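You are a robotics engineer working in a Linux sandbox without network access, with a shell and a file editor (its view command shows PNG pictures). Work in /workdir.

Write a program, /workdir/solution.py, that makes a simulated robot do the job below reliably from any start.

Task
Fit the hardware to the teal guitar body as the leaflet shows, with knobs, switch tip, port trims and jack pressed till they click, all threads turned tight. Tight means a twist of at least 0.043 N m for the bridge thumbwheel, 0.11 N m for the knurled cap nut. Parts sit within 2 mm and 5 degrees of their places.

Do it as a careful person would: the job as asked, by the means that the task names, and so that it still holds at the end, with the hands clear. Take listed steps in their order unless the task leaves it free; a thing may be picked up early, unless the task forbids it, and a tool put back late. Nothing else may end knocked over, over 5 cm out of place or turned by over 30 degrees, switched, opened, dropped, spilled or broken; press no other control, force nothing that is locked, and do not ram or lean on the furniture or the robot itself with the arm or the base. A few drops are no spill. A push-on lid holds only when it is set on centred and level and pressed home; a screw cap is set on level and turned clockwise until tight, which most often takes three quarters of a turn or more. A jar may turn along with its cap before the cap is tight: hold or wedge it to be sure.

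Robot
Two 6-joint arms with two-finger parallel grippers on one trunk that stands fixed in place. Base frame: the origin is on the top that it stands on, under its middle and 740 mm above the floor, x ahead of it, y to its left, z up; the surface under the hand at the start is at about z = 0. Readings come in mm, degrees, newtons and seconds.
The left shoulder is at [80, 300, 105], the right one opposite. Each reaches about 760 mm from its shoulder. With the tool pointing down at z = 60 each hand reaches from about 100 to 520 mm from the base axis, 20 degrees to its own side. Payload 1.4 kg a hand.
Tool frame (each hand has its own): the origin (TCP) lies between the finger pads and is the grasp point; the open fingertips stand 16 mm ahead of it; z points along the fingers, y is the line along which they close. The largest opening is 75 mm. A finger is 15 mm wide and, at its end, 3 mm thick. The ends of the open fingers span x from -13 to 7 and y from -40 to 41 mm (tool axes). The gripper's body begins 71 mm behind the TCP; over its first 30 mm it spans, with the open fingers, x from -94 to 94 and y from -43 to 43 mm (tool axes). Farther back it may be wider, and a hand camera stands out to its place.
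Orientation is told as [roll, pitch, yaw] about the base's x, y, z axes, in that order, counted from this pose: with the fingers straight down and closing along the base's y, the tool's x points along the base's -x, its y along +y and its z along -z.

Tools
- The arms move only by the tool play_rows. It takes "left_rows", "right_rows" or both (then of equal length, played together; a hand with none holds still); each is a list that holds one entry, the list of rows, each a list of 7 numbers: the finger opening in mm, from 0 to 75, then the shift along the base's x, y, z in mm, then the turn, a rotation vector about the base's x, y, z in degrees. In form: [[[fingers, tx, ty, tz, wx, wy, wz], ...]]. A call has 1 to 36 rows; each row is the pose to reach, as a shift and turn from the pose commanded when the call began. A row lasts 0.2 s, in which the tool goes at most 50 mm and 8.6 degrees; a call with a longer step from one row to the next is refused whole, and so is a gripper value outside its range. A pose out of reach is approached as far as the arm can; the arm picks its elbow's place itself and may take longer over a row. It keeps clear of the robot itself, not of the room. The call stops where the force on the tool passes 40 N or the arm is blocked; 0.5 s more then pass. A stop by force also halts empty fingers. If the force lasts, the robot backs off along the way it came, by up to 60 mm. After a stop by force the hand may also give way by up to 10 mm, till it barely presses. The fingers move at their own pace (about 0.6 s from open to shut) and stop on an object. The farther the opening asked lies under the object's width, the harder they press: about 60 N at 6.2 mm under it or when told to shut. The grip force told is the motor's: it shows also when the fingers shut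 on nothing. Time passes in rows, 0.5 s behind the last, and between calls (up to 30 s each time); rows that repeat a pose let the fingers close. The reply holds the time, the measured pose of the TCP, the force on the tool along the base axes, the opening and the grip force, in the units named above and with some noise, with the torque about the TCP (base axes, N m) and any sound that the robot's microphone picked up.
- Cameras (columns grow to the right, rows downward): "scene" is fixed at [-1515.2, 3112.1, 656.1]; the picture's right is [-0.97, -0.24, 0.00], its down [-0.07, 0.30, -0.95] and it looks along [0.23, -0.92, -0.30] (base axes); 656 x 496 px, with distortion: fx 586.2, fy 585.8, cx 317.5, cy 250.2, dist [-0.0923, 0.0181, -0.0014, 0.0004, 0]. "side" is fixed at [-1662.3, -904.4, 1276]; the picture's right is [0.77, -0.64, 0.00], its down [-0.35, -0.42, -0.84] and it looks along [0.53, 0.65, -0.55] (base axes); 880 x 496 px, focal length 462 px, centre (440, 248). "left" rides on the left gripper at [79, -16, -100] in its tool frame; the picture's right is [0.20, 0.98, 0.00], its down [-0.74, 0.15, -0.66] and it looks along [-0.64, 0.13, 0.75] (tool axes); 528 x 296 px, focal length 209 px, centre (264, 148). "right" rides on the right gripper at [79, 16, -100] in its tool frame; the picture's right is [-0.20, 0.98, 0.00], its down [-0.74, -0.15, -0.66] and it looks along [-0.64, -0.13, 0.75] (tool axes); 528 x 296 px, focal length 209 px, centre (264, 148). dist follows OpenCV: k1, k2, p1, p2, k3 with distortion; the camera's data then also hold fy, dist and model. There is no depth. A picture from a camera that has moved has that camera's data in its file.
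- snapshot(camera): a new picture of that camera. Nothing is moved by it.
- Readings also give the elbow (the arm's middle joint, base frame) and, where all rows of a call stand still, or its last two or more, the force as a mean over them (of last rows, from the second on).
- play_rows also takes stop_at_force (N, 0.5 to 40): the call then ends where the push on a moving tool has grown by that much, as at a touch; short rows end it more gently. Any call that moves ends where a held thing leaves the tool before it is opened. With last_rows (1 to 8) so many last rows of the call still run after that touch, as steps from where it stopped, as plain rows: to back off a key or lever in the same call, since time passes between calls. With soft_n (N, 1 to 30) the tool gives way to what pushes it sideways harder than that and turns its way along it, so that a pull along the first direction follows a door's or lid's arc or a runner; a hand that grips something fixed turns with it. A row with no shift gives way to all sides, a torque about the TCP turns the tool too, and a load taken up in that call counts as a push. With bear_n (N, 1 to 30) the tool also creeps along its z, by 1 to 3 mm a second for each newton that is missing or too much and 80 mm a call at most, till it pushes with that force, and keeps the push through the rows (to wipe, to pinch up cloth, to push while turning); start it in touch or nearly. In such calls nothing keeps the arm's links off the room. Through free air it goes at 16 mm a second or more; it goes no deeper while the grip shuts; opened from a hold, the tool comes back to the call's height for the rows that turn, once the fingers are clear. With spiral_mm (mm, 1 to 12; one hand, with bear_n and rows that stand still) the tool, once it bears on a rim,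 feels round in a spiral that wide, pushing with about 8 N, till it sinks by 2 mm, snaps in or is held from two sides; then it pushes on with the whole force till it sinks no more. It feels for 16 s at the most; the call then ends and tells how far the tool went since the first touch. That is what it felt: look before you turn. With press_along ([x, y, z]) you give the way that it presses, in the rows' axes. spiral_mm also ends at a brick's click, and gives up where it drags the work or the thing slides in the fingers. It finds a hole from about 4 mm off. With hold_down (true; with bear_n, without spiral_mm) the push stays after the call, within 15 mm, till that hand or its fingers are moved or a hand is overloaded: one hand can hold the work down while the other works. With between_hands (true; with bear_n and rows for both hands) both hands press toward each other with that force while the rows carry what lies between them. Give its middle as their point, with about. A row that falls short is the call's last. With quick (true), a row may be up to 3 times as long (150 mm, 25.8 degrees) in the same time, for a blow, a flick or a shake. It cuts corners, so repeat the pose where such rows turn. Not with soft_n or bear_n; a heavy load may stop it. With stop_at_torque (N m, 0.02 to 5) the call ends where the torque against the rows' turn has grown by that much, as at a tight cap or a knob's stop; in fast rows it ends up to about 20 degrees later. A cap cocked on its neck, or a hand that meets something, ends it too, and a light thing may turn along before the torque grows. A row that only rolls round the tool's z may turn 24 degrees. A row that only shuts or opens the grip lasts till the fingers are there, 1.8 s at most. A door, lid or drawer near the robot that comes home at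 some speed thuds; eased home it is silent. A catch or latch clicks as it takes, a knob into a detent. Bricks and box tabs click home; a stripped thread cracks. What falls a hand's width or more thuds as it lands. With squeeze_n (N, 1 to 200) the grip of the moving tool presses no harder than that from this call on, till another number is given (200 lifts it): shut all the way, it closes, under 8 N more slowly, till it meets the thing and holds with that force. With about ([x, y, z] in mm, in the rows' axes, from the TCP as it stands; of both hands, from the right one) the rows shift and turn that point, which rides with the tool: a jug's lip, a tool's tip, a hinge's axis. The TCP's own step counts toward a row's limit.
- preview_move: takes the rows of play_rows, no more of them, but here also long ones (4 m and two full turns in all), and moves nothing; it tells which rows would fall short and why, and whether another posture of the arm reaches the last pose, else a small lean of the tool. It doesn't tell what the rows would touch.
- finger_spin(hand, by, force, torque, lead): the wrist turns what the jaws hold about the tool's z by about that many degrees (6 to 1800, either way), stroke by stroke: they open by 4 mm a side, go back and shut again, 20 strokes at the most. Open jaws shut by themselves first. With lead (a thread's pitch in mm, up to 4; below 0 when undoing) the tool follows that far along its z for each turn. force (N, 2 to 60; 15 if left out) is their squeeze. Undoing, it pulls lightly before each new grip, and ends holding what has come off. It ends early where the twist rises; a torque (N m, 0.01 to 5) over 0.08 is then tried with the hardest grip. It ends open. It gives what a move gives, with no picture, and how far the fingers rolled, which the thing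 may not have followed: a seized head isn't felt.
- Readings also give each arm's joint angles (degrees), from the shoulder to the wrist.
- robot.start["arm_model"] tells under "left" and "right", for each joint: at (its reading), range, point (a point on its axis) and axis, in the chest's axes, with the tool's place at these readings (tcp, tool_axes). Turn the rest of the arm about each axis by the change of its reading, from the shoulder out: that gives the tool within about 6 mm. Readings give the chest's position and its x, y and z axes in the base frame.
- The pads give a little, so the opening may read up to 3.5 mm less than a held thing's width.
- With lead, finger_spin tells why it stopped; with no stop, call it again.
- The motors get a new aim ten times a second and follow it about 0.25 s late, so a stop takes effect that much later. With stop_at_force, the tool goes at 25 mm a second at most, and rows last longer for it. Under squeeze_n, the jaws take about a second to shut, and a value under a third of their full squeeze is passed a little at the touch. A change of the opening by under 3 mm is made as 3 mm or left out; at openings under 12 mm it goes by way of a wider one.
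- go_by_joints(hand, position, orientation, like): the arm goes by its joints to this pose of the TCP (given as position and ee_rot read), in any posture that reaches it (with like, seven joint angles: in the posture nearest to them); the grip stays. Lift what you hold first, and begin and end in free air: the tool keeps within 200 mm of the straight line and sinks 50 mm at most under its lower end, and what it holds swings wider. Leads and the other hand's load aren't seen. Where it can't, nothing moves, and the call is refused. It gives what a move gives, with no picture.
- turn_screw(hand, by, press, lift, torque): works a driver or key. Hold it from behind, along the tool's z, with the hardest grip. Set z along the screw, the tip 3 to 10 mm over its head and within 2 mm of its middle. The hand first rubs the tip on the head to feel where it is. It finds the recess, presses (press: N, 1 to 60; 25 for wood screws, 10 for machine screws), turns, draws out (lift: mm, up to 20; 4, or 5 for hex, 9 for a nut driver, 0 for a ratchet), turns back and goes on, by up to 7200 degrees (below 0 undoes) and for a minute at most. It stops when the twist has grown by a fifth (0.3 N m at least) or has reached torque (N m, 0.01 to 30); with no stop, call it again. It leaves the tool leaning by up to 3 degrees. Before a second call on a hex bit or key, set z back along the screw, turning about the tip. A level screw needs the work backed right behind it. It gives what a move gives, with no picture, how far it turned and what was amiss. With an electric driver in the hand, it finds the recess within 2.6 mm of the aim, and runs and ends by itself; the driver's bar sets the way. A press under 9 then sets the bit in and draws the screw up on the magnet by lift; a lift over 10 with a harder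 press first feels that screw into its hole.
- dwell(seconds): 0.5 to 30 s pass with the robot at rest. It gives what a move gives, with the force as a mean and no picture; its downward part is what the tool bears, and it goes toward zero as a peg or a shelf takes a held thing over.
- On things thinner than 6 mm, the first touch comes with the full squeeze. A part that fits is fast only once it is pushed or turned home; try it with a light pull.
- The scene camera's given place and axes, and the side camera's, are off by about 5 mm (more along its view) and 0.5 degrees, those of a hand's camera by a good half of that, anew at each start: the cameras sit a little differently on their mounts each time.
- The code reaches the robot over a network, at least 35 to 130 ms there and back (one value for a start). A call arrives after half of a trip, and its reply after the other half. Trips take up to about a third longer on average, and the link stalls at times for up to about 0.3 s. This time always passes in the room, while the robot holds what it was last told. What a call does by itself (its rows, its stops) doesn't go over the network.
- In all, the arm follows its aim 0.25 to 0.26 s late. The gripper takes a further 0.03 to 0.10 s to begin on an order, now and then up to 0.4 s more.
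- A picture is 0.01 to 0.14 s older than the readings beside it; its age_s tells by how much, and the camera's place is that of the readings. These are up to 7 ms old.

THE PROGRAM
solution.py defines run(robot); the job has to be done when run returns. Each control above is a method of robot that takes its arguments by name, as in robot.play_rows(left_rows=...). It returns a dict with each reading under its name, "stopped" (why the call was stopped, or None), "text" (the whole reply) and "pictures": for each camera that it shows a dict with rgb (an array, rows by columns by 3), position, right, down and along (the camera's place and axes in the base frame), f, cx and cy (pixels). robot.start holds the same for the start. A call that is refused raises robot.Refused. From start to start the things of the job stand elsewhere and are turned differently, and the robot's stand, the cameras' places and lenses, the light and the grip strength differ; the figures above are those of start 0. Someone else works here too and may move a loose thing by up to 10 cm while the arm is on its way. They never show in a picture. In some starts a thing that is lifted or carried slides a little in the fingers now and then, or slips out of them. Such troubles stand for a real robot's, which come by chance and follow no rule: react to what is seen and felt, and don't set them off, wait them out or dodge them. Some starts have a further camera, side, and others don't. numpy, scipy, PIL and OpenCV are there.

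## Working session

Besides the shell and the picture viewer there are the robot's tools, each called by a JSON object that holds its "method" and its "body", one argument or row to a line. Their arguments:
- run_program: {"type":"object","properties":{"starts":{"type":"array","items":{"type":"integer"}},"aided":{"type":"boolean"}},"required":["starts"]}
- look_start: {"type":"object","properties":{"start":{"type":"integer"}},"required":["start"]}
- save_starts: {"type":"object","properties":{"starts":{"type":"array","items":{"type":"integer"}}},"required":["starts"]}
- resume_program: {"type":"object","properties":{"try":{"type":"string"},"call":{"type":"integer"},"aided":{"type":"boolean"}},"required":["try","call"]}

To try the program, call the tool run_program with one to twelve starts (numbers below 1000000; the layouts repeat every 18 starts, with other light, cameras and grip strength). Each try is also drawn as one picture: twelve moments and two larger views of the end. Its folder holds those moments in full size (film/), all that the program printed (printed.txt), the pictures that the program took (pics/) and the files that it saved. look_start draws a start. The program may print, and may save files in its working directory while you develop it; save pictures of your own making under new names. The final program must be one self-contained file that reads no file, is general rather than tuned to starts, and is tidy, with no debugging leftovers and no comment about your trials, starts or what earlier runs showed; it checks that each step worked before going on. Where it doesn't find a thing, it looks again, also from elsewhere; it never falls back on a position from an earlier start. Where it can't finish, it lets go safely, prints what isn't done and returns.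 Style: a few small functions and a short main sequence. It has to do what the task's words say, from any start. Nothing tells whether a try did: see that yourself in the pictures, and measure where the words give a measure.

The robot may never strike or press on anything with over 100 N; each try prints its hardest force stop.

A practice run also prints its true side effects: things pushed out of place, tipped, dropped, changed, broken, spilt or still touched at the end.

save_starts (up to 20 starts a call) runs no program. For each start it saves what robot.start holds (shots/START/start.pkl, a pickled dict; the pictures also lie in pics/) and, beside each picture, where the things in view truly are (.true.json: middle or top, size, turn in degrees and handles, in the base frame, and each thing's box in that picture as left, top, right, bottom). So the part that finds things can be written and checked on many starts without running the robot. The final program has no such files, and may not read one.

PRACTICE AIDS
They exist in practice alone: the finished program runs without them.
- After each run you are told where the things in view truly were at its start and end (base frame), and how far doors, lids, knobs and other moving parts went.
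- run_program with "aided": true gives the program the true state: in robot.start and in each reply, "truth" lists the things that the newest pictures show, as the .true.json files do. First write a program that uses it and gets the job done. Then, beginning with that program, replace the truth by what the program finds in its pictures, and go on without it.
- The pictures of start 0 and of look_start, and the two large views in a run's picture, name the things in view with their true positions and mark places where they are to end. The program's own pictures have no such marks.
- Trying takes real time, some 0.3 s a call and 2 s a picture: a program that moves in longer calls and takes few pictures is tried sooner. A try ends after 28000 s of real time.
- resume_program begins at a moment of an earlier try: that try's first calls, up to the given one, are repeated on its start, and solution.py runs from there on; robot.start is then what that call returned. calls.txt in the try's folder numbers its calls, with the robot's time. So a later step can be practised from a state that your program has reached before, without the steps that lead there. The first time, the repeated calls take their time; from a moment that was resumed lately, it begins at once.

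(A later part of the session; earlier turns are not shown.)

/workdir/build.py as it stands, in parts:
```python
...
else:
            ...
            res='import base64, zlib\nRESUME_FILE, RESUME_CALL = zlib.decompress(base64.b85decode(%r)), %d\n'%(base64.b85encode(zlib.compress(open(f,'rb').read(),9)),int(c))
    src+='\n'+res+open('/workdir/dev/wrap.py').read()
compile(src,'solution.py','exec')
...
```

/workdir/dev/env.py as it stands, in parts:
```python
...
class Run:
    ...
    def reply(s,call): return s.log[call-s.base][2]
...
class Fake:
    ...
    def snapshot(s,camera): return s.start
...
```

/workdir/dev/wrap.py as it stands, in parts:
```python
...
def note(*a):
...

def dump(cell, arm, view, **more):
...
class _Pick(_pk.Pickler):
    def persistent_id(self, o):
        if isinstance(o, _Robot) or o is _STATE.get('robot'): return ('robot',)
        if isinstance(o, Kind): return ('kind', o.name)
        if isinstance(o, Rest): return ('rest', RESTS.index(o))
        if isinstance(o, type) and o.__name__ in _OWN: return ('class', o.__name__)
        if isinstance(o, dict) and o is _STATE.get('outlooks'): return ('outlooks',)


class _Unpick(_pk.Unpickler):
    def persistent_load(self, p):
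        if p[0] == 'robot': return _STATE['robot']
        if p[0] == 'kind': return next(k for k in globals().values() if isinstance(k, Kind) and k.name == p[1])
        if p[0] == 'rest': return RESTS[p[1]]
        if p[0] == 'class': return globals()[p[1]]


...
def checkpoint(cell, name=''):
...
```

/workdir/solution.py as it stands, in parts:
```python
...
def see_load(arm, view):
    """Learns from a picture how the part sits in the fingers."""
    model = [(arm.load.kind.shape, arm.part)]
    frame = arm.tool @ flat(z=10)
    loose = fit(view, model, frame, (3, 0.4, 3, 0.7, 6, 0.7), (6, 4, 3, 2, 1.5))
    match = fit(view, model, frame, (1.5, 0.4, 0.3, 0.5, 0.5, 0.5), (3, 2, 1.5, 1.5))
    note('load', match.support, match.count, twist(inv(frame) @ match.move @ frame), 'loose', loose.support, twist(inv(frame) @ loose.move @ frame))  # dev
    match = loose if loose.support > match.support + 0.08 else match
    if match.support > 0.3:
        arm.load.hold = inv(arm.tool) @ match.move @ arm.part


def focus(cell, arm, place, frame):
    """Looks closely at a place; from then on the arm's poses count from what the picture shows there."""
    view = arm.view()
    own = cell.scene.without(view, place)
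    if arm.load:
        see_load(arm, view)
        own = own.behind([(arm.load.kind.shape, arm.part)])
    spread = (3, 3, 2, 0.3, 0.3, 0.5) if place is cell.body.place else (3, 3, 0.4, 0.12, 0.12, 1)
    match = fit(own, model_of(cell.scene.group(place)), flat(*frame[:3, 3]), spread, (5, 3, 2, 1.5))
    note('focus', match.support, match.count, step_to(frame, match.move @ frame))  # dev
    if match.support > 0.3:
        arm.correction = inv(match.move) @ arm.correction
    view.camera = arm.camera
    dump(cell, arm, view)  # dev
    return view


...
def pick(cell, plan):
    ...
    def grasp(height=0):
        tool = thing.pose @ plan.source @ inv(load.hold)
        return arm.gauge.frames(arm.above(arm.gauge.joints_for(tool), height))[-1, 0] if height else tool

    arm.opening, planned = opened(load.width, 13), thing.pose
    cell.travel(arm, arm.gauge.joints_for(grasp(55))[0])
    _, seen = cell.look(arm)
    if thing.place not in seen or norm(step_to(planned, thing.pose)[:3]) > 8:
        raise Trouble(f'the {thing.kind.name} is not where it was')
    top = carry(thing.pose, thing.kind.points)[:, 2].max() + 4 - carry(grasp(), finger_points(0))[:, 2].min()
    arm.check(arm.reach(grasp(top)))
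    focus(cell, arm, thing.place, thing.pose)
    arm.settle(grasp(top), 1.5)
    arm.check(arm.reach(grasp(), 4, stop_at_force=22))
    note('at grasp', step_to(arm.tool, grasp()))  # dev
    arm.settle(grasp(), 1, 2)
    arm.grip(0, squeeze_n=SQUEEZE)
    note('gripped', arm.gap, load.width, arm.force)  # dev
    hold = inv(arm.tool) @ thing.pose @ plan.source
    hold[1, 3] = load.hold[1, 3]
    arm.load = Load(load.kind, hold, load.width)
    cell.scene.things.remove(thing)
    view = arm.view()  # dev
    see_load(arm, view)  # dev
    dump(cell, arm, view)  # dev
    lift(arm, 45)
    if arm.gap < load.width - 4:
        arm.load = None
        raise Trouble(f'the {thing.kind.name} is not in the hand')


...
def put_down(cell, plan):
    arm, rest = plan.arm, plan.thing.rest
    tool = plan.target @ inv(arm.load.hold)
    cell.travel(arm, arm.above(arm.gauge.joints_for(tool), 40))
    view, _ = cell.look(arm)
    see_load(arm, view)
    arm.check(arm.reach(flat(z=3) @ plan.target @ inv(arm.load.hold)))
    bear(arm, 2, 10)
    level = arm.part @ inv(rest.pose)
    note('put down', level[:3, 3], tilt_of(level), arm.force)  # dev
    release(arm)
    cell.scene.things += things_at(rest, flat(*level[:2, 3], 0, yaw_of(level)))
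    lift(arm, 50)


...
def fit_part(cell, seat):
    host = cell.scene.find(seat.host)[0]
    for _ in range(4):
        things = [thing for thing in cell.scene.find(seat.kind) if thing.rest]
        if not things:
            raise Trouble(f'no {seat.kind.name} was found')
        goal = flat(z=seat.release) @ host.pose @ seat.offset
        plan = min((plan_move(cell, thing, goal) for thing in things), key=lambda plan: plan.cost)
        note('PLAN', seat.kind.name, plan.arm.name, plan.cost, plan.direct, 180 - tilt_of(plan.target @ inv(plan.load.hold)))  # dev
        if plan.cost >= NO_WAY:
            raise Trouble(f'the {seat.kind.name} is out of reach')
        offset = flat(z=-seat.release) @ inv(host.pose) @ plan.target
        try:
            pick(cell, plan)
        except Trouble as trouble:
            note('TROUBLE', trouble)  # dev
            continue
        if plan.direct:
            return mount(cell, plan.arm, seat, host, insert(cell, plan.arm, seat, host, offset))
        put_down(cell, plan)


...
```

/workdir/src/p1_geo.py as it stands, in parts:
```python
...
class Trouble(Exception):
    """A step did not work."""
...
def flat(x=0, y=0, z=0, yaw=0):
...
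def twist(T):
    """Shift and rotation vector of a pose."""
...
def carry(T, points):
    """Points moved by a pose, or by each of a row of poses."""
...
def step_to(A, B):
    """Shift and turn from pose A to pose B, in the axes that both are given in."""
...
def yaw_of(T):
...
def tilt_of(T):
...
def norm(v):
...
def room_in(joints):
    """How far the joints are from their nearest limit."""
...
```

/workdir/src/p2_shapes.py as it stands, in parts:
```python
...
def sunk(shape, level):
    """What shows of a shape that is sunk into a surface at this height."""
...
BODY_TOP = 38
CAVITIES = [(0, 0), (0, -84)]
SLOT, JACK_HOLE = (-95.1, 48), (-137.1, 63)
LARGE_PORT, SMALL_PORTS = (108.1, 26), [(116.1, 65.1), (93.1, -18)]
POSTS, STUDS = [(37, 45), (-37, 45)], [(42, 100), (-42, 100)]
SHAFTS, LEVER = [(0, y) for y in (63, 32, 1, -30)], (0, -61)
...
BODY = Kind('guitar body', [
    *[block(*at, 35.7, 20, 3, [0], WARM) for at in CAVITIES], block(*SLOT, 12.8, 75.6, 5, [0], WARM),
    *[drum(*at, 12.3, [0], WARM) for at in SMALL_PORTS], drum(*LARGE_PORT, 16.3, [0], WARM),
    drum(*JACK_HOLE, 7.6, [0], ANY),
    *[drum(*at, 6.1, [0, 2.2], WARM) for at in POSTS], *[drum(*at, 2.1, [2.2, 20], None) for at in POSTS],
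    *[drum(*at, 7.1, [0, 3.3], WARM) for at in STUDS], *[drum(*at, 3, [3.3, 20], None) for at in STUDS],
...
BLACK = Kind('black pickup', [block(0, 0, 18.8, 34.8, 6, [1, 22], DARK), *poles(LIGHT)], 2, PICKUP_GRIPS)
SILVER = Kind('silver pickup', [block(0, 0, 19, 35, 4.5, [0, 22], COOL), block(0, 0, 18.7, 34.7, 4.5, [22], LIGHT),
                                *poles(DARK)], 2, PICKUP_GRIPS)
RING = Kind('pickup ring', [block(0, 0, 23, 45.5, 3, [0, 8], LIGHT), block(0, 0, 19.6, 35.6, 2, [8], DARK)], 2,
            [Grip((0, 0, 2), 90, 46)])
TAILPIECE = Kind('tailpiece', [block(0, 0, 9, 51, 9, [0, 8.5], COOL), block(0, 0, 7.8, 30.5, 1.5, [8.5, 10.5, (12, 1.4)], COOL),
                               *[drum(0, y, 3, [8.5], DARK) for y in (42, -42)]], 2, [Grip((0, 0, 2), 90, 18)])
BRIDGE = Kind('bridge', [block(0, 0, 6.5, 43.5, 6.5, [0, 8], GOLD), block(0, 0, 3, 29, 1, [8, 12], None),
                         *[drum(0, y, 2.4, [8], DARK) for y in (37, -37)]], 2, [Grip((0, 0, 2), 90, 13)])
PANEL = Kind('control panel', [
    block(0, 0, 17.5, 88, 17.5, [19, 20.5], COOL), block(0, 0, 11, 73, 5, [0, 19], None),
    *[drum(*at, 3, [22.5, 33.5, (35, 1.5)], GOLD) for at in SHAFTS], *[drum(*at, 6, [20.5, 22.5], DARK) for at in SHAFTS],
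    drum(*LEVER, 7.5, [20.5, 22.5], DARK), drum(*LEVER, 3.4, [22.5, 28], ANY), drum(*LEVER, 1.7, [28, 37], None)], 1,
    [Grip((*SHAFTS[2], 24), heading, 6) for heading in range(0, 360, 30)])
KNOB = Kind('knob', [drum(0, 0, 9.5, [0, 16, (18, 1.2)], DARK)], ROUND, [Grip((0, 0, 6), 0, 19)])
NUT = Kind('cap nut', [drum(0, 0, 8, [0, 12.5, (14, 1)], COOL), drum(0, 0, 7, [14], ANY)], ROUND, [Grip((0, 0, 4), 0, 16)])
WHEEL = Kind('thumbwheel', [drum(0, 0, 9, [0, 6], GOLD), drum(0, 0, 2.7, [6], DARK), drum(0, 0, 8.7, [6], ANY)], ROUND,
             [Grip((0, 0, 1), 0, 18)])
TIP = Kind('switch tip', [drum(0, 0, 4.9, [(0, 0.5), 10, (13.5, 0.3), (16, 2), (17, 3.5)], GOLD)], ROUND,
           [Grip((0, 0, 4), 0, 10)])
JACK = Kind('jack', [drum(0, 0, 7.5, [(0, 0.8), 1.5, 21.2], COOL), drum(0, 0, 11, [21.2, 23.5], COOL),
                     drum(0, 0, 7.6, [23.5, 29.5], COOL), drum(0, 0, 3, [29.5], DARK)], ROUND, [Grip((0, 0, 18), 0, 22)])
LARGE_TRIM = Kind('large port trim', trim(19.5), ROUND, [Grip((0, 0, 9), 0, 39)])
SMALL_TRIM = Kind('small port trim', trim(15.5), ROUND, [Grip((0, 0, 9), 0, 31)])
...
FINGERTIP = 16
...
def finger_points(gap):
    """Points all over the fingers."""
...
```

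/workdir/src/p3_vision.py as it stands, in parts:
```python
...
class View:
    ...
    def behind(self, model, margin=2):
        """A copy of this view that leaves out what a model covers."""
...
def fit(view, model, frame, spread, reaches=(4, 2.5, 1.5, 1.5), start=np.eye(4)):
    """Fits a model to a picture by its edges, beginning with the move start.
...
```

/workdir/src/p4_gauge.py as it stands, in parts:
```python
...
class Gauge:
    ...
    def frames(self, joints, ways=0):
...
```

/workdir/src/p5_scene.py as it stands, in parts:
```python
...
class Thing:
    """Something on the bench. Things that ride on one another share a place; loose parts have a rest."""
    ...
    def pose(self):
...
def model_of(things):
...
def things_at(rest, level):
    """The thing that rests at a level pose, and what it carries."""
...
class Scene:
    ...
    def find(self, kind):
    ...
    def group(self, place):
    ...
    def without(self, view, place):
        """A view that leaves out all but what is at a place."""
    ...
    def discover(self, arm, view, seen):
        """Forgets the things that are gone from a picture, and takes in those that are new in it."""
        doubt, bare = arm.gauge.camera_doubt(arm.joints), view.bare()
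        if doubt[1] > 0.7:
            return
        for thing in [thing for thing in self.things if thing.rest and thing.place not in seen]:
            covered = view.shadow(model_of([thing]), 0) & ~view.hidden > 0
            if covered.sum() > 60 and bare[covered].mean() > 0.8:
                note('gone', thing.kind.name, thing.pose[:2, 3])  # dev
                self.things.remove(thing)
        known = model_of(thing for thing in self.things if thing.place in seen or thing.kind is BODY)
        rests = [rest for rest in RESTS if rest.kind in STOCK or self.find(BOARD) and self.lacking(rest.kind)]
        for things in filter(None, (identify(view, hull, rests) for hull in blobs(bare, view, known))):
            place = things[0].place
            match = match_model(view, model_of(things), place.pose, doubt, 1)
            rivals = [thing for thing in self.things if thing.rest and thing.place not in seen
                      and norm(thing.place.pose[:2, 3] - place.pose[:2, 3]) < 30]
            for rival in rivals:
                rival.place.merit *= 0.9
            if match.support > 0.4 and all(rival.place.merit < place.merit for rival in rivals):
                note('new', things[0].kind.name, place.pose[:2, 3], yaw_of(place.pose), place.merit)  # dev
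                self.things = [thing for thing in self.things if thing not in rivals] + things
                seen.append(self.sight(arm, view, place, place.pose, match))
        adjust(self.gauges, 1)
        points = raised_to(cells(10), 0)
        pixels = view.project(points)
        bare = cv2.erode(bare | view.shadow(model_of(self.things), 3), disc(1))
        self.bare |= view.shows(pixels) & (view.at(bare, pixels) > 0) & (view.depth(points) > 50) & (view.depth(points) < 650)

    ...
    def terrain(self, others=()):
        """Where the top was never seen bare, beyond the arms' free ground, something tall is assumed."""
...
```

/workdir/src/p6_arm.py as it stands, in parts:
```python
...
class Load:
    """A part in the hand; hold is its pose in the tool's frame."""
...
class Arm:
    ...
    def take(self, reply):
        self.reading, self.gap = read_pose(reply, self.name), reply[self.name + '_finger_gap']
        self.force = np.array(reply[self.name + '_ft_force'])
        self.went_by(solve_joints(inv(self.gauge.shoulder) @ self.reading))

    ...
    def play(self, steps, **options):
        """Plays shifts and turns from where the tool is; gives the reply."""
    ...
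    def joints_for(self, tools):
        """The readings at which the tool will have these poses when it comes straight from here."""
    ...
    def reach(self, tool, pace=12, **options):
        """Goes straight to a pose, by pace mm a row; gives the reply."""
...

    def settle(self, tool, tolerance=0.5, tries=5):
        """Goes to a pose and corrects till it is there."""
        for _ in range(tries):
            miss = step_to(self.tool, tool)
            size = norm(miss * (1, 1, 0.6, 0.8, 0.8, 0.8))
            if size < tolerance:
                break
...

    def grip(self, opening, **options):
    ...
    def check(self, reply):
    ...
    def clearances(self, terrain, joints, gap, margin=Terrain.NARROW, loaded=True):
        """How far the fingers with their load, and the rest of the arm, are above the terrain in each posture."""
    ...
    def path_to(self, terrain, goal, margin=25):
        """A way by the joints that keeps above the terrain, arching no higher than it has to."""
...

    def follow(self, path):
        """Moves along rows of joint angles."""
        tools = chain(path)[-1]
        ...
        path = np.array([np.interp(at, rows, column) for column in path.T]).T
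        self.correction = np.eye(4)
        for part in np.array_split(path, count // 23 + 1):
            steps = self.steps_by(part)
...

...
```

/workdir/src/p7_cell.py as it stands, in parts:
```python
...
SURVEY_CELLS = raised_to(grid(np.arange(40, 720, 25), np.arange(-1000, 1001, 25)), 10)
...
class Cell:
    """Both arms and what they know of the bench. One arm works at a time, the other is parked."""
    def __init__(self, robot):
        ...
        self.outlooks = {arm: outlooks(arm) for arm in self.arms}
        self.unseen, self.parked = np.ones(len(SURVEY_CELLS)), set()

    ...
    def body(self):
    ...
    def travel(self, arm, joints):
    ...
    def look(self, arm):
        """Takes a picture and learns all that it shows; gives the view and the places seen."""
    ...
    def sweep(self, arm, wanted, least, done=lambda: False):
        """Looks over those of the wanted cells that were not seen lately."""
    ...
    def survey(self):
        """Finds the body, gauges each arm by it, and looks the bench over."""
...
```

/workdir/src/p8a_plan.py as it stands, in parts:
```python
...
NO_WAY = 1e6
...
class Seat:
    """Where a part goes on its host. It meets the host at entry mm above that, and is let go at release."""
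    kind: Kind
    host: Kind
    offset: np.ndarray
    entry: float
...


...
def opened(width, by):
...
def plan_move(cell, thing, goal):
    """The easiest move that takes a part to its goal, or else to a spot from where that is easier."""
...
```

```bash
cd /workdir && python3 - <<'E'
import re
p='src/p6_arm.py'; s=open(p).read()
s=s.replace("""        self.force = np.array(reply[self.name + '_ft_force'])
""","""        self.force, self.moment = np.array(reply[self.name + '_ft_force']), np.array(reply[self.name + '_moment'])
        self.heard = str(reply.get('heard') or '')
""")
s=s.replace("""    def settle(self, tool""","""    def rise(self, height):
        \"\"\"Moves the command straight up or down, also while the tool presses on something.\"\"\"
        self.check(self.reach(flat(z=height) @ self.tool, 6))

    def push(self, distance, give):
        \"\"\"Lowers the tool by distance, or until it lags its command by give; gives the lag.\"\"\"
        end, lag = self.tool[2, 3] - distance, 0
        while (step := min(self.tool[2, 3] - end + 0.4, give - lag)) > 0.9:
            lag += step - self.tool[2, 3]
            self.rise(-step)
            lag += self.tool[2, 3]
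            note('push', step, 'left', self.tool[2, 3] - end, 'lag', lag, self.force, self.heard)  # dev
        return lag

    def settle(self, tool""")
open(p,'w').write(s)
E
cat > src/p8b_skills.py <<'E'


# ------------------------------------------------------------------------------------ handling

SQUEEZE = 60
SEARCH = [(0, 0), (0, 0), *[(radius * np.cos(angle), radius * np.sin(angle))
                            for radius, count in ((0.7, 5), (1.4, 8)) for angle in np.arange(count) * 4 * np.pi / (count + 0.3)]]


def see_load(arm, view):
    """Learns from a picture how the part sits in the fingers."""
    model = [(arm.load.kind.shape, arm.part)]
    frame = arm.tool @ flat(z=10)
    loose = fit(view, model, frame, (3, 0.4, 3, 0.7, 6, 0.7), (6, 4, 3, 2, 1.5))
    match = fit(view, model, frame, (1.5, 0.4, 0.15, 0.3, 0.3, 0.5), (3, 2, 1.5, 1.5))
    note('load', match.support, match.count, twist(inv(frame) @ match.move @ frame), 'loose', loose.support, twist(inv(frame) @ loose.move @ frame))  # dev
    match = loose if loose.support > match.support + 0.08 else match
    if match.support > 0.3:
        arm.load.hold = inv(arm.tool) @ match.move @ arm.part


def focus(cell, arm, place, frame):
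    """Looks closely at a place; from then on the arm's poses count from what the picture shows there."""
    view = arm.view()
    own = cell.scene.without(view, place)
    if arm.load:
        see_load(arm, view)
        own = own.behind([(arm.load.kind.shape, arm.part)])
    spread = (3, 3, 2, 0.3, 0.3, 0.5) if place is cell.body.place else (3, 3, 0.4, 0.12, 0.12, 1)
    match = fit(own, model_of(cell.scene.group(place)), flat(*frame[:3, 3]), spread, (5, 3, 2, 1.5))
    note('focus', match.support, match.count, step_to(frame, match.move @ frame))  # dev
    arm.correction = inv(match.move) @ arm.correction
    view.camera = own.camera = arm.camera
    dump(cell, arm, view)  # dev
    if match.support < 0.3:
        raise Trouble(f'the {cell.scene.group(place)[0].kind.name} is not where it was')
    return own


def locate(cell, view, thing):
    """Finds how a mounted part lies in the play of its seat; gives the share of its edges found."""
    above = [other for other in cell.scene.group(thing.place) if other.pose[2, 3] > thing.pose[2, 3] + 12]
    match = fit(view.behind(model_of(above)), model_of([thing]), thing.pose, (1, 1, 0.01, 0.01, 0.01, 1), (4, 3, 2, 1.5))
    loose = fit(view.behind(model_of(above)), model_of([thing]), thing.pose, (1, 1, 3, 3, 3, 1), (6, 4, 3, 2, 1.5))  # dev
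    note('locate', thing.kind.name, match.support, match.count, step_to(thing.pose, match.move @ thing.pose), 'loose', loose.support, step_to(thing.pose, loose.move @ thing.pose))  # dev
    if match.support > 0.3:
        thing.offset = inv(thing.place.pose) @ match.move @ thing.pose
    return match.support


def lift(arm, height):
    joints = arm.above(arm.joints, height)
    arm.check(arm.reach(arm.correction @ arm.gauge.frames(joints)[-1, 0]))


def pick(cell, plan):
    arm, thing, load = plan.arm, plan.thing, plan.load

    def grasp(height=0):
        tool = thing.pose @ plan.source @ inv(load.hold)
        return arm.gauge.frames(arm.above(arm.gauge.joints_for(tool), height))[-1, 0] if height else tool

    arm.opening, planned = opened(load.width, 13), thing.pose
    cell.travel(arm, arm.gauge.joints_for(grasp(55))[0])
    _, seen = cell.look(arm)
    if thing.place not in seen or norm(step_to(planned, thing.pose)[:3]) > 8:
        raise Trouble(f'the {thing.kind.name} is not where it was')
    top = carry(thing.pose, thing.kind.points)[:, 2].max() + 4 - carry(grasp(), finger_points(0))[:, 2].min()
    arm.check(arm.reach(grasp(top)))
    focus(cell, arm, thing.place, thing.pose)
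    arm.settle(grasp(top), 1.5)
    arm.check(arm.reach(grasp(), 5))
    arm.settle(grasp(), 1, 2)
    note('at grasp', step_to(arm.tool, grasp()))  # dev
    hold = inv(arm.tool) @ thing.pose @ plan.source
    hold[1, 3] = load.hold[1, 3]
    arm.grip(0, squeeze_n=SQUEEZE)
    note('gripped', arm.gap, load.width, arm.force)  # dev
    arm.load = Load(load.kind, hold, load.width)
    cell.scene.things.remove(thing)
    lift(arm, 45)
    if arm.gap < load.width - 4:
        arm.load = None
        raise Trouble(f'the {thing.kind.name} is not in the hand')


def release(arm):
    load, arm.load = arm.load, None
    arm.grip(opened(load.width, 9), squeeze_n=200)


def put_down(cell, plan):
    arm, rest = plan.arm, plan.thing.rest
    tool = plan.target @ inv(arm.load.hold)
    cell.travel(arm, arm.above(arm.gauge.joints_for(tool), 40))
    view, _ = cell.look(arm)
    see_load(arm, view)
    arm.check(arm.reach(flat(z=3) @ plan.target @ inv(arm.load.hold)))
    arm.rise(arm.push(8, 2.5) - 1)
    level = arm.part @ inv(rest.pose)
    note('put down', level[:3, 3], tilt_of(level), arm.force)  # dev
    release(arm)
    cell.scene.things += things_at(rest, flat(*level[:2, 3], 0, yaw_of(level)))
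    lift(arm, 50)


def line_up(cell, arm, host, offset):
    """Brings the held part to a pose on its host, going by pictures."""
    for _ in range(3):
        focus(cell, arm, host.place, host.pose @ offset)
        miss = step_to(arm.part, host.pose @ offset)
        note('line', miss)  # dev
        if norm(miss * (1, 1, 0.25, 0.5, 0.5, 0.7)) < 0.5:
            break
        arm.settle(host.pose @ offset @ inv(arm.load.hold), 0.5, 2)


def insert(cell, arm, seat, host, offset):
    """Feels the held part into its seat: it is lowered lightly, and where it is held up, tried beside."""
    def height():
        return arm.part[2, 3] - (host.pose @ offset)[2, 3]

    cell.travel(arm, arm.above(arm.gauge.joints_for(flat(z=seat.entry) @ host.pose @ offset @ inv(arm.load.hold)), 28))
    cell.look(arm)
    view = focus(cell, arm, host.place, host.pose @ offset)
    if host.kind is not BODY:
        locate(cell, view, host)
    arm.check(arm.reach(flat(z=seat.entry + 3) @ host.pose @ offset @ inv(arm.load.hold)))
    for shift in SEARCH:
        line_up(cell, arm, host, flat(*shift, seat.entry + 2) @ offset)
        lag = arm.push(height() - seat.release + 3, 3.5)
        note('TRY', seat.kind.name, shift, step_to(host.pose @ offset, arm.part), arm.force)  # dev
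        focus(cell, arm, host.place, host.pose @ offset)  # dev
        note('seen', step_to(host.pose @ offset, arm.part))  # dev
        if height() < seat.entry - 2.2:
            return lag
        arm.rise(lag + 2)
    raise Trouble(f'the {seat.kind.name} did not go in')


def press(arm, floor):
    """Presses down till something clicks, the force is high or the tool is at the floor; then eases off."""
    free, lag = arm.force[2], 0
    for _ in range(14):
        lag += 2 - arm.tool[2, 3]
        arm.rise(-2)
        lag += arm.tool[2, 3]
        note('press', arm.tool[2, 3] - floor, lag, arm.force, arm.heard)  # dev
        if arm.force[2] > 31 or arm.tool[2, 3] < floor - 4:
            break
    arm.rise(lag)


def tap(cell, arm, top):
    """Presses on a point with the closed fingers."""
    arm.opening = 0
    corner = np.clip((180 - tilt_of(arm.tool)) / 3, 0, 6) * np.sign(-arm.tool[2, 0])
    tool = pose(top - carry(arm.tool, (corner, 0, FINGERTIP))) @ arm.tool
    arm.check(arm.reach(flat(z=14) @ tool))
    focus(cell, arm, cell.body.place, flat(*top))
    arm.settle(flat(z=10) @ tool, 0.8, 2)
    arm.rise(arm.push(14, 3.5))
    press(arm, tool[2, 3])


def swing(arm, axis, start, end):
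    """Turns the tool from one angle to another about an upright axis."""
    arm.follow(np.array([arm.joints, *arm.gauge.joints_for(inv(arm.correction) @ np.array(
        [flat(*axis, angle) @ inv(flat(*axis)) @ arm.home for angle in np.linspace(start, end, 40)]), arm.ways)]), False)


def tighten(cell, arm, seat, goal):
    axis, angles = goal[:3, 3], np.arange(-240, 241, 4)
    arm.home = pose((*(goal - arm.part)[:2, 3], 0)) @ arm.tool
    joints = arm.gauge.joints_for(inv(arm.correction) @ np.array([flat(*axis, angle) @ inv(flat(*axis)) @ arm.home for angle in angles]))
    fingers, palm = arm.clearances(cell.terrain(arm), joints, arm.load.width + 9, loaded=False)
    blocked = angles[(room_in(joints) < 5) | (fingers < -1.5) | (palm < 5) | (abs(angles) == 240)]
    low, high = blocked[blocked < 0].max() + 4, blocked[blocked > 0].min() - 4
    note('RANGE', low, high)  # dev
    width, start, total = arm.load.width, 0, 0
    load, arm.load = arm.load, None
    for squeeze in STROKES:
        arm.grip(0, squeeze_n=squeeze)
        before = arm.moment[2]
        swing(arm, axis, start, low)
        total += start - low
        after = arm.play([np.zeros(6)] * 2)[arm.name + '_moment'][2], arm.moment[2], arm.gap, arm.heard, arm.force
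        truth = [(t['centre'], t['yaw']) for t in arm.robot.snapshot(camera=arm.name).get('truth', []) if seat.kind.name in t['name'] and norm(np.subtract(t['centre'], axis)) < 35]  # dev
        note('STROKE', squeeze, total, before, *after, truth)  # dev
        arm.grip(width + 8)
        note('opened', arm.moment[2])  # dev
        start = min(high, low + 200)
        swing(arm, axis, low, start)
        focus(cell, arm, cell.body.place, goal)
        arm.settle(flat(*axis, start) @ inv(flat(*axis)) @ arm.home, 0.8, 2)
    arm.load = load


STROKES = [8] * 10 + [5, 12, 16, 20, 25, 30, 40, 60]


def mount(cell, arm, seat, host, offset):
    """Adds a part that was let go to the body, where the picture shows it."""
    part = host.pose @ offset
    level = BODY_TOP - part[2, 3]
    thing = Thing(seat.kind, host.place, inv(host.place.pose) @ part, None,
                  sunk(seat.kind.shape, level) if level > 0 else seat.kind.shape)
    cell.scene.things.append(thing)
    locate(cell, focus(cell, arm, host.place, part), thing)
    return thing


def fit_part(cell, seat):
    host = cell.fitted.get(seat.host, cell.body)
    for _ in range(5):
        things = [thing for thing in cell.scene.find(seat.kind) if thing.rest]
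        if not things:
            cell.unseen[:] = 1
            cell.sweep(cell.arms[1], 1, 5, lambda: any(thing.rest for thing in cell.scene.find(seat.kind)))
            continue
        goal = flat(z=seat.release) @ host.pose @ seat.offset
        plan = min((plan_move(cell, thing, goal) for thing in things), key=lambda plan: plan.cost)
        arm = plan.arm
        note('PLAN', seat.kind.name, plan.arm.name, plan.cost, plan.direct, 180 - tilt_of(plan.target @ inv(plan.load.hold)))  # dev
        if plan.cost >= NO_WAY:
            raise Trouble(f'the {seat.kind.name} is out of reach')
        offset = flat(z=-seat.release) @ inv(host.pose) @ plan.target
        try:
            pick(cell, plan)
        except Trouble as trouble:
            note('TROUBLE', trouble)  # dev
            lift(arm, 40)
            cell.look(arm)
            continue
        if not plan.direct:
            put_down(cell, plan)
            continue
        lag = insert(cell, arm, seat, host, offset)
        if seat.finish == 'press' and not seat.release:
            arm.rise(lag - 1)
            press(arm, (host.pose @ offset @ inv(arm.load.hold))[2, 3])
        elif seat.finish == 'screw':
            arm.rise(lag - 2)
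            checkpoint(cell, 'thread')  # dev
            tighten(cell, arm, seat, host.pose @ offset)
        else:
            arm.rise(lag - 1)
        release(arm)
        lift(arm, 32)
        if seat.finish == 'press' and seat.release:
            tap(cell, arm, (host.pose @ offset)[:3, 3] + (0, 0, seat.kind.height))
            lift(arm, 32)
        cell.fitted[seat] = mount(cell, arm, seat, host, offset)
        return
E
cat > src/p9_main.py <<'E'


PICKUP_SEATS = [Seat(kind, None, flat(*at, -10, 90), 10) for kind, at in zip((BLACK, SILVER), CAVITIES)]
PANEL_SEAT = Seat(PANEL, None, flat(*SLOT, -19), 19)
SEATS = [
    *PICKUP_SEATS, *[Seat(RING, seat, flat(z=10), 12.3) for seat in PICKUP_SEATS],
    Seat(TAILPIECE, None, flat(0, STUDS[0][1], 3.3, 90), 16.7),
    *[Seat(NUT, None, flat(*at, 13), 7, 0, 'screw') for at in STUDS],
    *[Seat(WHEEL, None, flat(*at, 2.2), 17.8, 0, 'screw') for at in POSTS],
    Seat(BRIDGE, None, flat(0, POSTS[0][1], 8.2, 90), 11.8),
    PANEL_SEAT,
    Seat(TIP, PANEL_SEAT, flat(*LEVER, 28), 9, 0, 'press'),
    *[Seat(KNOB, PANEL_SEAT, flat(*at, 23), 12, 0, 'press') for at in SHAFTS],
    Seat(JACK, None, flat(*JACK_HOLE, -21.2), 21.2, 6, 'press'),
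    Seat(LARGE_TRIM, None, flat(*LARGE_PORT, -12), 12, 5, 'press'),
    *[Seat(SMALL_TRIM, None, flat(*at, -12), 12, 5, 'press') for at in SMALL_PORTS]]


def run(robot):
    cell = Cell(robot)
    cell.survey()
    checkpoint(cell)  # dev
E
python3 - <<'E'
p='/workdir/src/p6_arm.py'; s=open(p).read()
s=s.replace("def follow(self, path):","def follow(self, path, far=True):")
s=s.replace("""        self.correction = np.eye(4)
        for part""","""        self.correction = np.eye(4) if far else self.correction
        for part""")
open(p,'w').write(s)
p='/workdir/src/p7_cell.py'; s=open(p).read()
s=s.replace("self.unseen, self.parked = np.ones(len(SURVEY_CELLS)), set()","self.unseen, self.parked, self.fitted = np.ones(len(SURVEY_CELLS)), set(), {}")
open(p,'w').write(s)
p='/workdir/src/p8a_plan.py'; s=open(p).read()
s=s.replace("    host: Kind\n","    host: 'Seat'\n")
open(p,'w').write(s)
p='/workdir/src/p5_scene.py'; s=open(p).read()
s=s.replace("""                note('gone', thing.kind.name, thing.pose[:2, 3])  # dev
                self.things.remove(thing)""","""                note('gone', thing.kind.name, thing.pose[:2, 3])  # dev
                self.things.remove(thing)""")
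open(p,'w').write(s)
p='/workdir/dev/wrap.py'; s=open(p).read()
s=s.replace("""        if isinstance(o, Rest): return""","""        if isinstance(o, Seat): return ('seat', SEATS.index(o))
        if isinstance(o, Rest): return""")
s=s.replace("""        if p[0] == 'rest':""","""        if p[0] == 'seat': return SEATS[p[1]]
        if p[0] == 'rest':""")
open(p,'w').write(s)
E
cat > dev/x1.py <<'E'
def trial(robot):
    cell = Cell(robot)
    cell.survey()
    checkpoint(cell, 'survey')
    resumed(cell)


def resumed(cell):
    global STROKES
    for k, seat in enumerate(SEATS):
        if seat in cell.fitted: continue
        STROKES = [8] * 10 + [5, 12, 16, 20, 25, 30, 40, 60] if k in (5, 7) else [8] * 9
        try:
            fit_part(cell, seat)
        except Trouble as t:
            print(t)
            for arm in cell.arms:
                if arm.load:
                    lift(arm, 40); arm.follow(arm.path_to(cell.terrain(arm), np.array([100 * arm.side, 0, 90, 70, 0, 0]))); release(arm)
        checkpoint(cell, seat.kind.name)
E
python3 build.py dev dev/x1.py
```

```text
1755 lines 82924 bytes
```

{"method": "run_program", "body": {
  "starts": [3,9,4,2],
  "aided": true
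}}

```text
start 3: the program ran to its end; ended at 1752 s after 1063 calls; force stops 0; side effects: hw knob3 on the floor; hw port2 on the floor; picture: runs/015_start3/film.png
truly, at the start (base frame, mm): open black pickup middle [160.0, -724.0, 12.0], turned 75.0 degrees; covered silver pickup middle [392.0, -541.0, 12.0], turned -177.0 degrees; pickup ring middle [196.0, -561.0, 4.0], turned -118.0 degrees; pickup ring middle [559.0, -597.0, 4.0], turned -76.0 degrees; gold bridge middle [291.0, -92.0, 6.0], turned 90.0 degrees; silver tailpiece middle [133.0, 73.0, 6.0], turned 129.0 degrees; control panel middle [363.0, -23.0, 18.0], turned 5.0 degrees; black knob middle [285.0, 168.0, 9.0], turned 126.0 degrees; black knob middle [415.0, 193.0, 9.0], turned 16.0 degrees; black knob middle [112.0, -19.0, 9.0], turned -145.0 degrees; black knob middle [483.0, 6.0, 9.0], turned 170.0 degrees; bridge thumbwheel middle [265.0, -705.0, 23.0], turned -90.0 degrees; knurled cap nut middle [345.0, -705.0, 27.0], turned -90.0 degrees; bridge thumbwheel middle [305.0, -705.0, 23.0], turned -90.0 degrees; knurled cap nut middle [385.0, -705.0, 27.0], turned -90.0 degrees; jack socket middle [222.0, -655.0, 10.0], turned -70.0 degrees
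truly, at the end (base frame, mm): open black pickup middle [352.0, -295.0, 40.0], turned 92.0 degrees; covered silver pickup middle [356.0, -379.0, 40.0], turned -87.0 degrees; pickup ring middle [-16.0, -647.0, 4.0], turned 173.0 degrees; pickup ring middle [356.0, -378.0, 42.0], turned -88.0 degrees; gold bridge middle [-18.0, -615.0, 13.0], turned -11.0 degrees; silver tailpiece middle [347.0, -195.0, 47.0], turned 92.0 degrees; control panel middle [255.0, -251.0, 39.0], turned -87.0 degrees; black knob middle [-7.0, -844.0, 9.0], turned 117.0 degrees; black knob middle [-9.0, -674.0, 9.0], turned 151.0 degrees; black knob middle [-29.0, -672.0, 9.0], turned -5.0 degrees; black knob middle [674.0, -1228.0, -731.0], turned 26.0 degrees; bridge thumbwheel middle [396.0, -231.0, 41.0], turned -175.0 degrees; knurled cap nut middle [461.0, -22.0, 8.0], turned -177.0 degrees; bridge thumbwheel middle [317.0, -232.0, 41.0], turned -138.0 degrees; knurled cap nut middle [305.0, -197.0, 58.0], turned -139.0 degrees; amber switch tip middle [258.0, -315.0, 56.0], turned -75.0 degrees
the guitar body is not where it was
the guitar body is not where it was
the guitar body is not where it was
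the guitar body is not where it was
the guitar body is not where it was
the guitar body is not where it was
the guitar body is not where it was
the guitar body is not where it was
the guitar body is not where it was
the guitar body is not where it was
the guitar body is not where it was

start 9: the program ran to its end; ended at 1546 s after 1195 calls; force stops 0; side effects: hw ring1 on the floor; picture: runs/015_start9/film.png
truly, at the start (base frame, mm): open black pickup middle [186.0, -159.0, 12.0], turned -8.0 degrees; covered silver pickup middle [291.0, -142.0, 12.0], turned -152.0 degrees; pickup ring middle [366.0, -254.0, 4.0], turned -89.0 degrees; pickup ring middle [528.0, -178.0, 4.0], turned 169.0 degrees; gold bridge middle [233.0, 401.0, 6.0], turned 2.0 degrees; silver tailpiece middle [323.0, 521.0, 6.0], turned 75.0 degrees; control panel middle [358.0, 415.0, 18.0], turned 155.0 degrees; black knob middle [229.0, 498.0, 9.0], turned 29.0 degrees; black knob middle [486.0, 431.0, 9.0], turned 122.0 degrees; black knob middle [283.0, 311.0, 9.0], turned -151.0 degrees; amber switch tip middle [336.0, -325.0, 29.0], turned -82.0 degrees; jack socket middle [452.0, -267.0, 10.0], turned -37.0 degrees; small port trim middle [501.0, 348.0, 8.0], turned -44.0 degrees; large port trim middle [586.0, 443.0, 8.0], turned -40.0 degrees; small port trim middle [608.0, 531.0, 8.0], turned 173.0 degrees; peg board middle [277.0, -333.0, 13.0], turned -82.0 degrees
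truly, at the end (base frame, mm): open black pickup middle [360.0, 110.0, 40.0], turned 87.0 degrees; covered silver pickup middle [357.0, 27.0, 40.0], turned 88.0 degrees; pickup ring middle [360.0, 110.0, 42.0], turned -93.0 degrees; pickup ring middle [-123.0, -879.0, -736.0], turned 6.0 degrees; gold bridge middle [363.0, 155.0, 53.0], turned -93.0 degrees; silver tailpiece middle [364.0, 210.0, 47.0], turned 88.0 degrees; control panel middle [267.0, 162.0, 39.0], turned -92.0 degrees; amber switch tip middle [285.0, 94.0, 44.0], turned -49.0 degrees; jack socket middle [226.0, 179.0, 32.0], turned -114.0 degrees; small port trim middle [479.0, 171.0, 34.0], turned -34.0 degrees; large port trim middle [470.0, 132.0, 34.0], turned 136.0 degrees; small port trim middle [453.0, 89.0, 34.0], turned 21.0 degrees; teal guitar body middle [366.0, 100.0, 29.0], turned -92.0 degrees; hardware leaflet middle [646.0, 100.0, 133.0], turned -89.0 degrees; peg board middle [277.0, -333.0, 13.0], turned -82.0 degrees
the guitar body is not where it was
the guitar body is not where it was
the guitar body is not where it was
a pose is out of reach
the guitar body is not where it was

start 4: the program ran to its end; ended at 1804 s after 1274 calls; force stops 0; side effects: hw tip on the floor; picture: runs/015_start4/film.png
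truly, at the start (base frame, mm): open black pickup middle [126.0, 13.0, 12.0], turned 39.0 degrees; covered silver pickup middle [419.0, -82.0, 12.0], turned -20.0 degrees; pickup ring middle [334.0, -302.0, 4.0], turned 64.0 degrees; pickup ring middle [564.0, -87.0, 4.0], turned -49.0 degrees; gold bridge middle [291.0, 486.0, 6.0], turned -60.0 degrees; silver tailpiece middle [322.0, 593.0, 6.0], turned -85.0 degrees; control panel middle [383.0, 758.0, 18.0], turned 28.0 degrees; black knob middle [463.0, 601.0, 9.0], turned -67.0 degrees; black knob middle [123.0, 553.0, 9.0], turned 37.0 degrees; black knob middle [427.0, 497.0, 9.0], turned 108.0 degrees; black knob middle [508.0, 450.0, 9.0], turned -48.0 degrees; knurled cap nut middle [362.0, -181.0, 27.0], turned -84.0 degrees; amber switch tip middle [401.0, -177.0, 29.0], turned -84.0 degrees; jack socket middle [423.0, -269.0, 10.0], turned -16.0 degrees; small port trim middle [182.0, 461.0, 8.0], turned -27.0 degrees; large port trim middle [555.0, 616.0, 8.0], turned -101.0 degrees
truly, at the end (base frame, mm): open black pickup middle [351.0, 213.0, 40.0], turned 90.0 degrees; covered silver pickup middle [352.0, 128.0, 40.0], turned -90.0 degrees; pickup ring middle [351.0, 213.0, 42.0], turned -90.0 degrees; pickup ring middle [353.0, 129.0, 42.0], turned -89.0 degrees; gold bridge middle [351.0, 257.0, 52.0], turned -90.0 degrees; silver tailpiece middle [351.0, 313.0, 47.0], turned -90.0 degrees; control panel middle [256.0, 259.0, 49.0], turned -90.0 degrees; black knob middle [4.0, 747.0, 9.0], turned -177.0 degrees; black knob middle [28.0, 782.0, 9.0], turned -148.0 degrees; black knob middle [255.0, 323.0, 54.0], turned 44.0 degrees; black knob middle [256.0, 262.0, 60.0], turned -172.0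 degrees; bridge thumbwheel middle [388.0, 257.0, 43.0], turned 45.0 degrees; knurled cap nut middle [393.0, 312.0, 56.0], turned -50.0 degrees; bridge thumbwheel middle [314.0, 257.0, 43.0], turned 32.0 degrees; knurled cap nut middle [309.0, 312.0, 57.0], turned 147.0 degrees; large port trim middle [459.0, 239.0, 34.0], turned 109.0 degrees
the left arm was stopped: stopped in row 17 (left hand): the held thing left the tool; the commanded pose is now the measured one
the left arm was stopped: stopped in row 17 (left hand): the held thing left the tool; the commanded pose is now the measured one
the left arm was stopped: stopped in row 14 (left hand): the held thing left the tool; the commanded pose is now the measured one
the guitar body is not where it was
the guitar body is not where it was
the guitar body is not where it was

start 2: the program ran to its end; ended at 1138 s after 732 calls; force stops 0; side effects: hw knob2 on the floor; hw knob3 on the floor; hw port0 on the floor; hw port1 on the floor; picture: runs/015_start2/film.png
truly, at the start (base frame, mm): open black pickup middle [283.0, -317.0, 12.0], turned 170.0 degrees; covered silver pickup middle [503.0, -266.0, 12.0], turned 168.0 degrees; pickup ring middle [152.0, -230.0, 4.0], turned 96.0 degrees; pickup ring middle [330.0, -474.0, 4.0], turned -129.0 degrees; gold bridge middle [124.0, 168.0, 6.0], turned -122.0 degrees; silver tailpiece middle [383.0, 272.0, 6.0], turned 90.0 degrees; control panel middle [565.0, 328.0, 18.0], turned -21.0 degrees; black knob middle [445.0, 533.0, 9.0], turned 73.0 degrees; black knob middle [459.0, 231.0, 9.0], turned -156.0 degrees; black knob middle [387.0, 498.0, 9.0], turned 96.0 degrees; bridge thumbwheel middle [359.0, -374.0, 23.0],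 turned -86.0 degrees; knurled cap nut middle [439.0, -368.0, 27.0], turned -86.0 degrees; bridge thumbwheel middle [399.0, -371.0, 23.0], turned -86.0 degrees; knurled cap nut middle [479.0, -365.0, 27.0], turned -86.0 degrees; amber switch tip middle [519.0, -362.0, 29.0], turned -86.0 degrees; jack socket middle [246.0, -416.0, 10.0], turned 71.0 degrees
truly, at the end (base frame, mm): open black pickup middle [346.0, 10.0, 45.0], turned -89.0 degrees; covered silver pickup middle [348.0, -74.0, 45.0], turned -89.0 degrees; pickup ring middle [-15.0, -606.0, 12.0], turned -177.0 degrees; pickup ring middle [-22.0, -633.0, 4.0], turned 171.0 degrees; gold bridge middle [10.0, 582.0, 18.0], turned 14.0 degrees; silver tailpiece middle [11.0, 595.0, 6.0], turned -169.0 degrees; control panel middle [252.0, 54.0, 49.0], turned -89.0 degrees; amber switch tip middle [350.0, -45.0, 43.0], turned 179.0 degrees; jack socket middle [246.0, -416.0, 10.0], turned 71.0 degrees; small port trim middle [201.0, 634.0, 8.0], turned -85.0 degrees
the guitar body is not where it was
the guitar body is not where it was
the guitar body is not where it was
the guitar body is not where it was
the guitar body is not where it was
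the guitar body is not where it was
the guitar body is not where it was
the guitar body is not where it was
the guitar body is not where it was
the guitar body is not where it was
the guitar body is not where it was
the guitar body is not where it was
the guitar body is not where it was
the guitar body is not where it was
```

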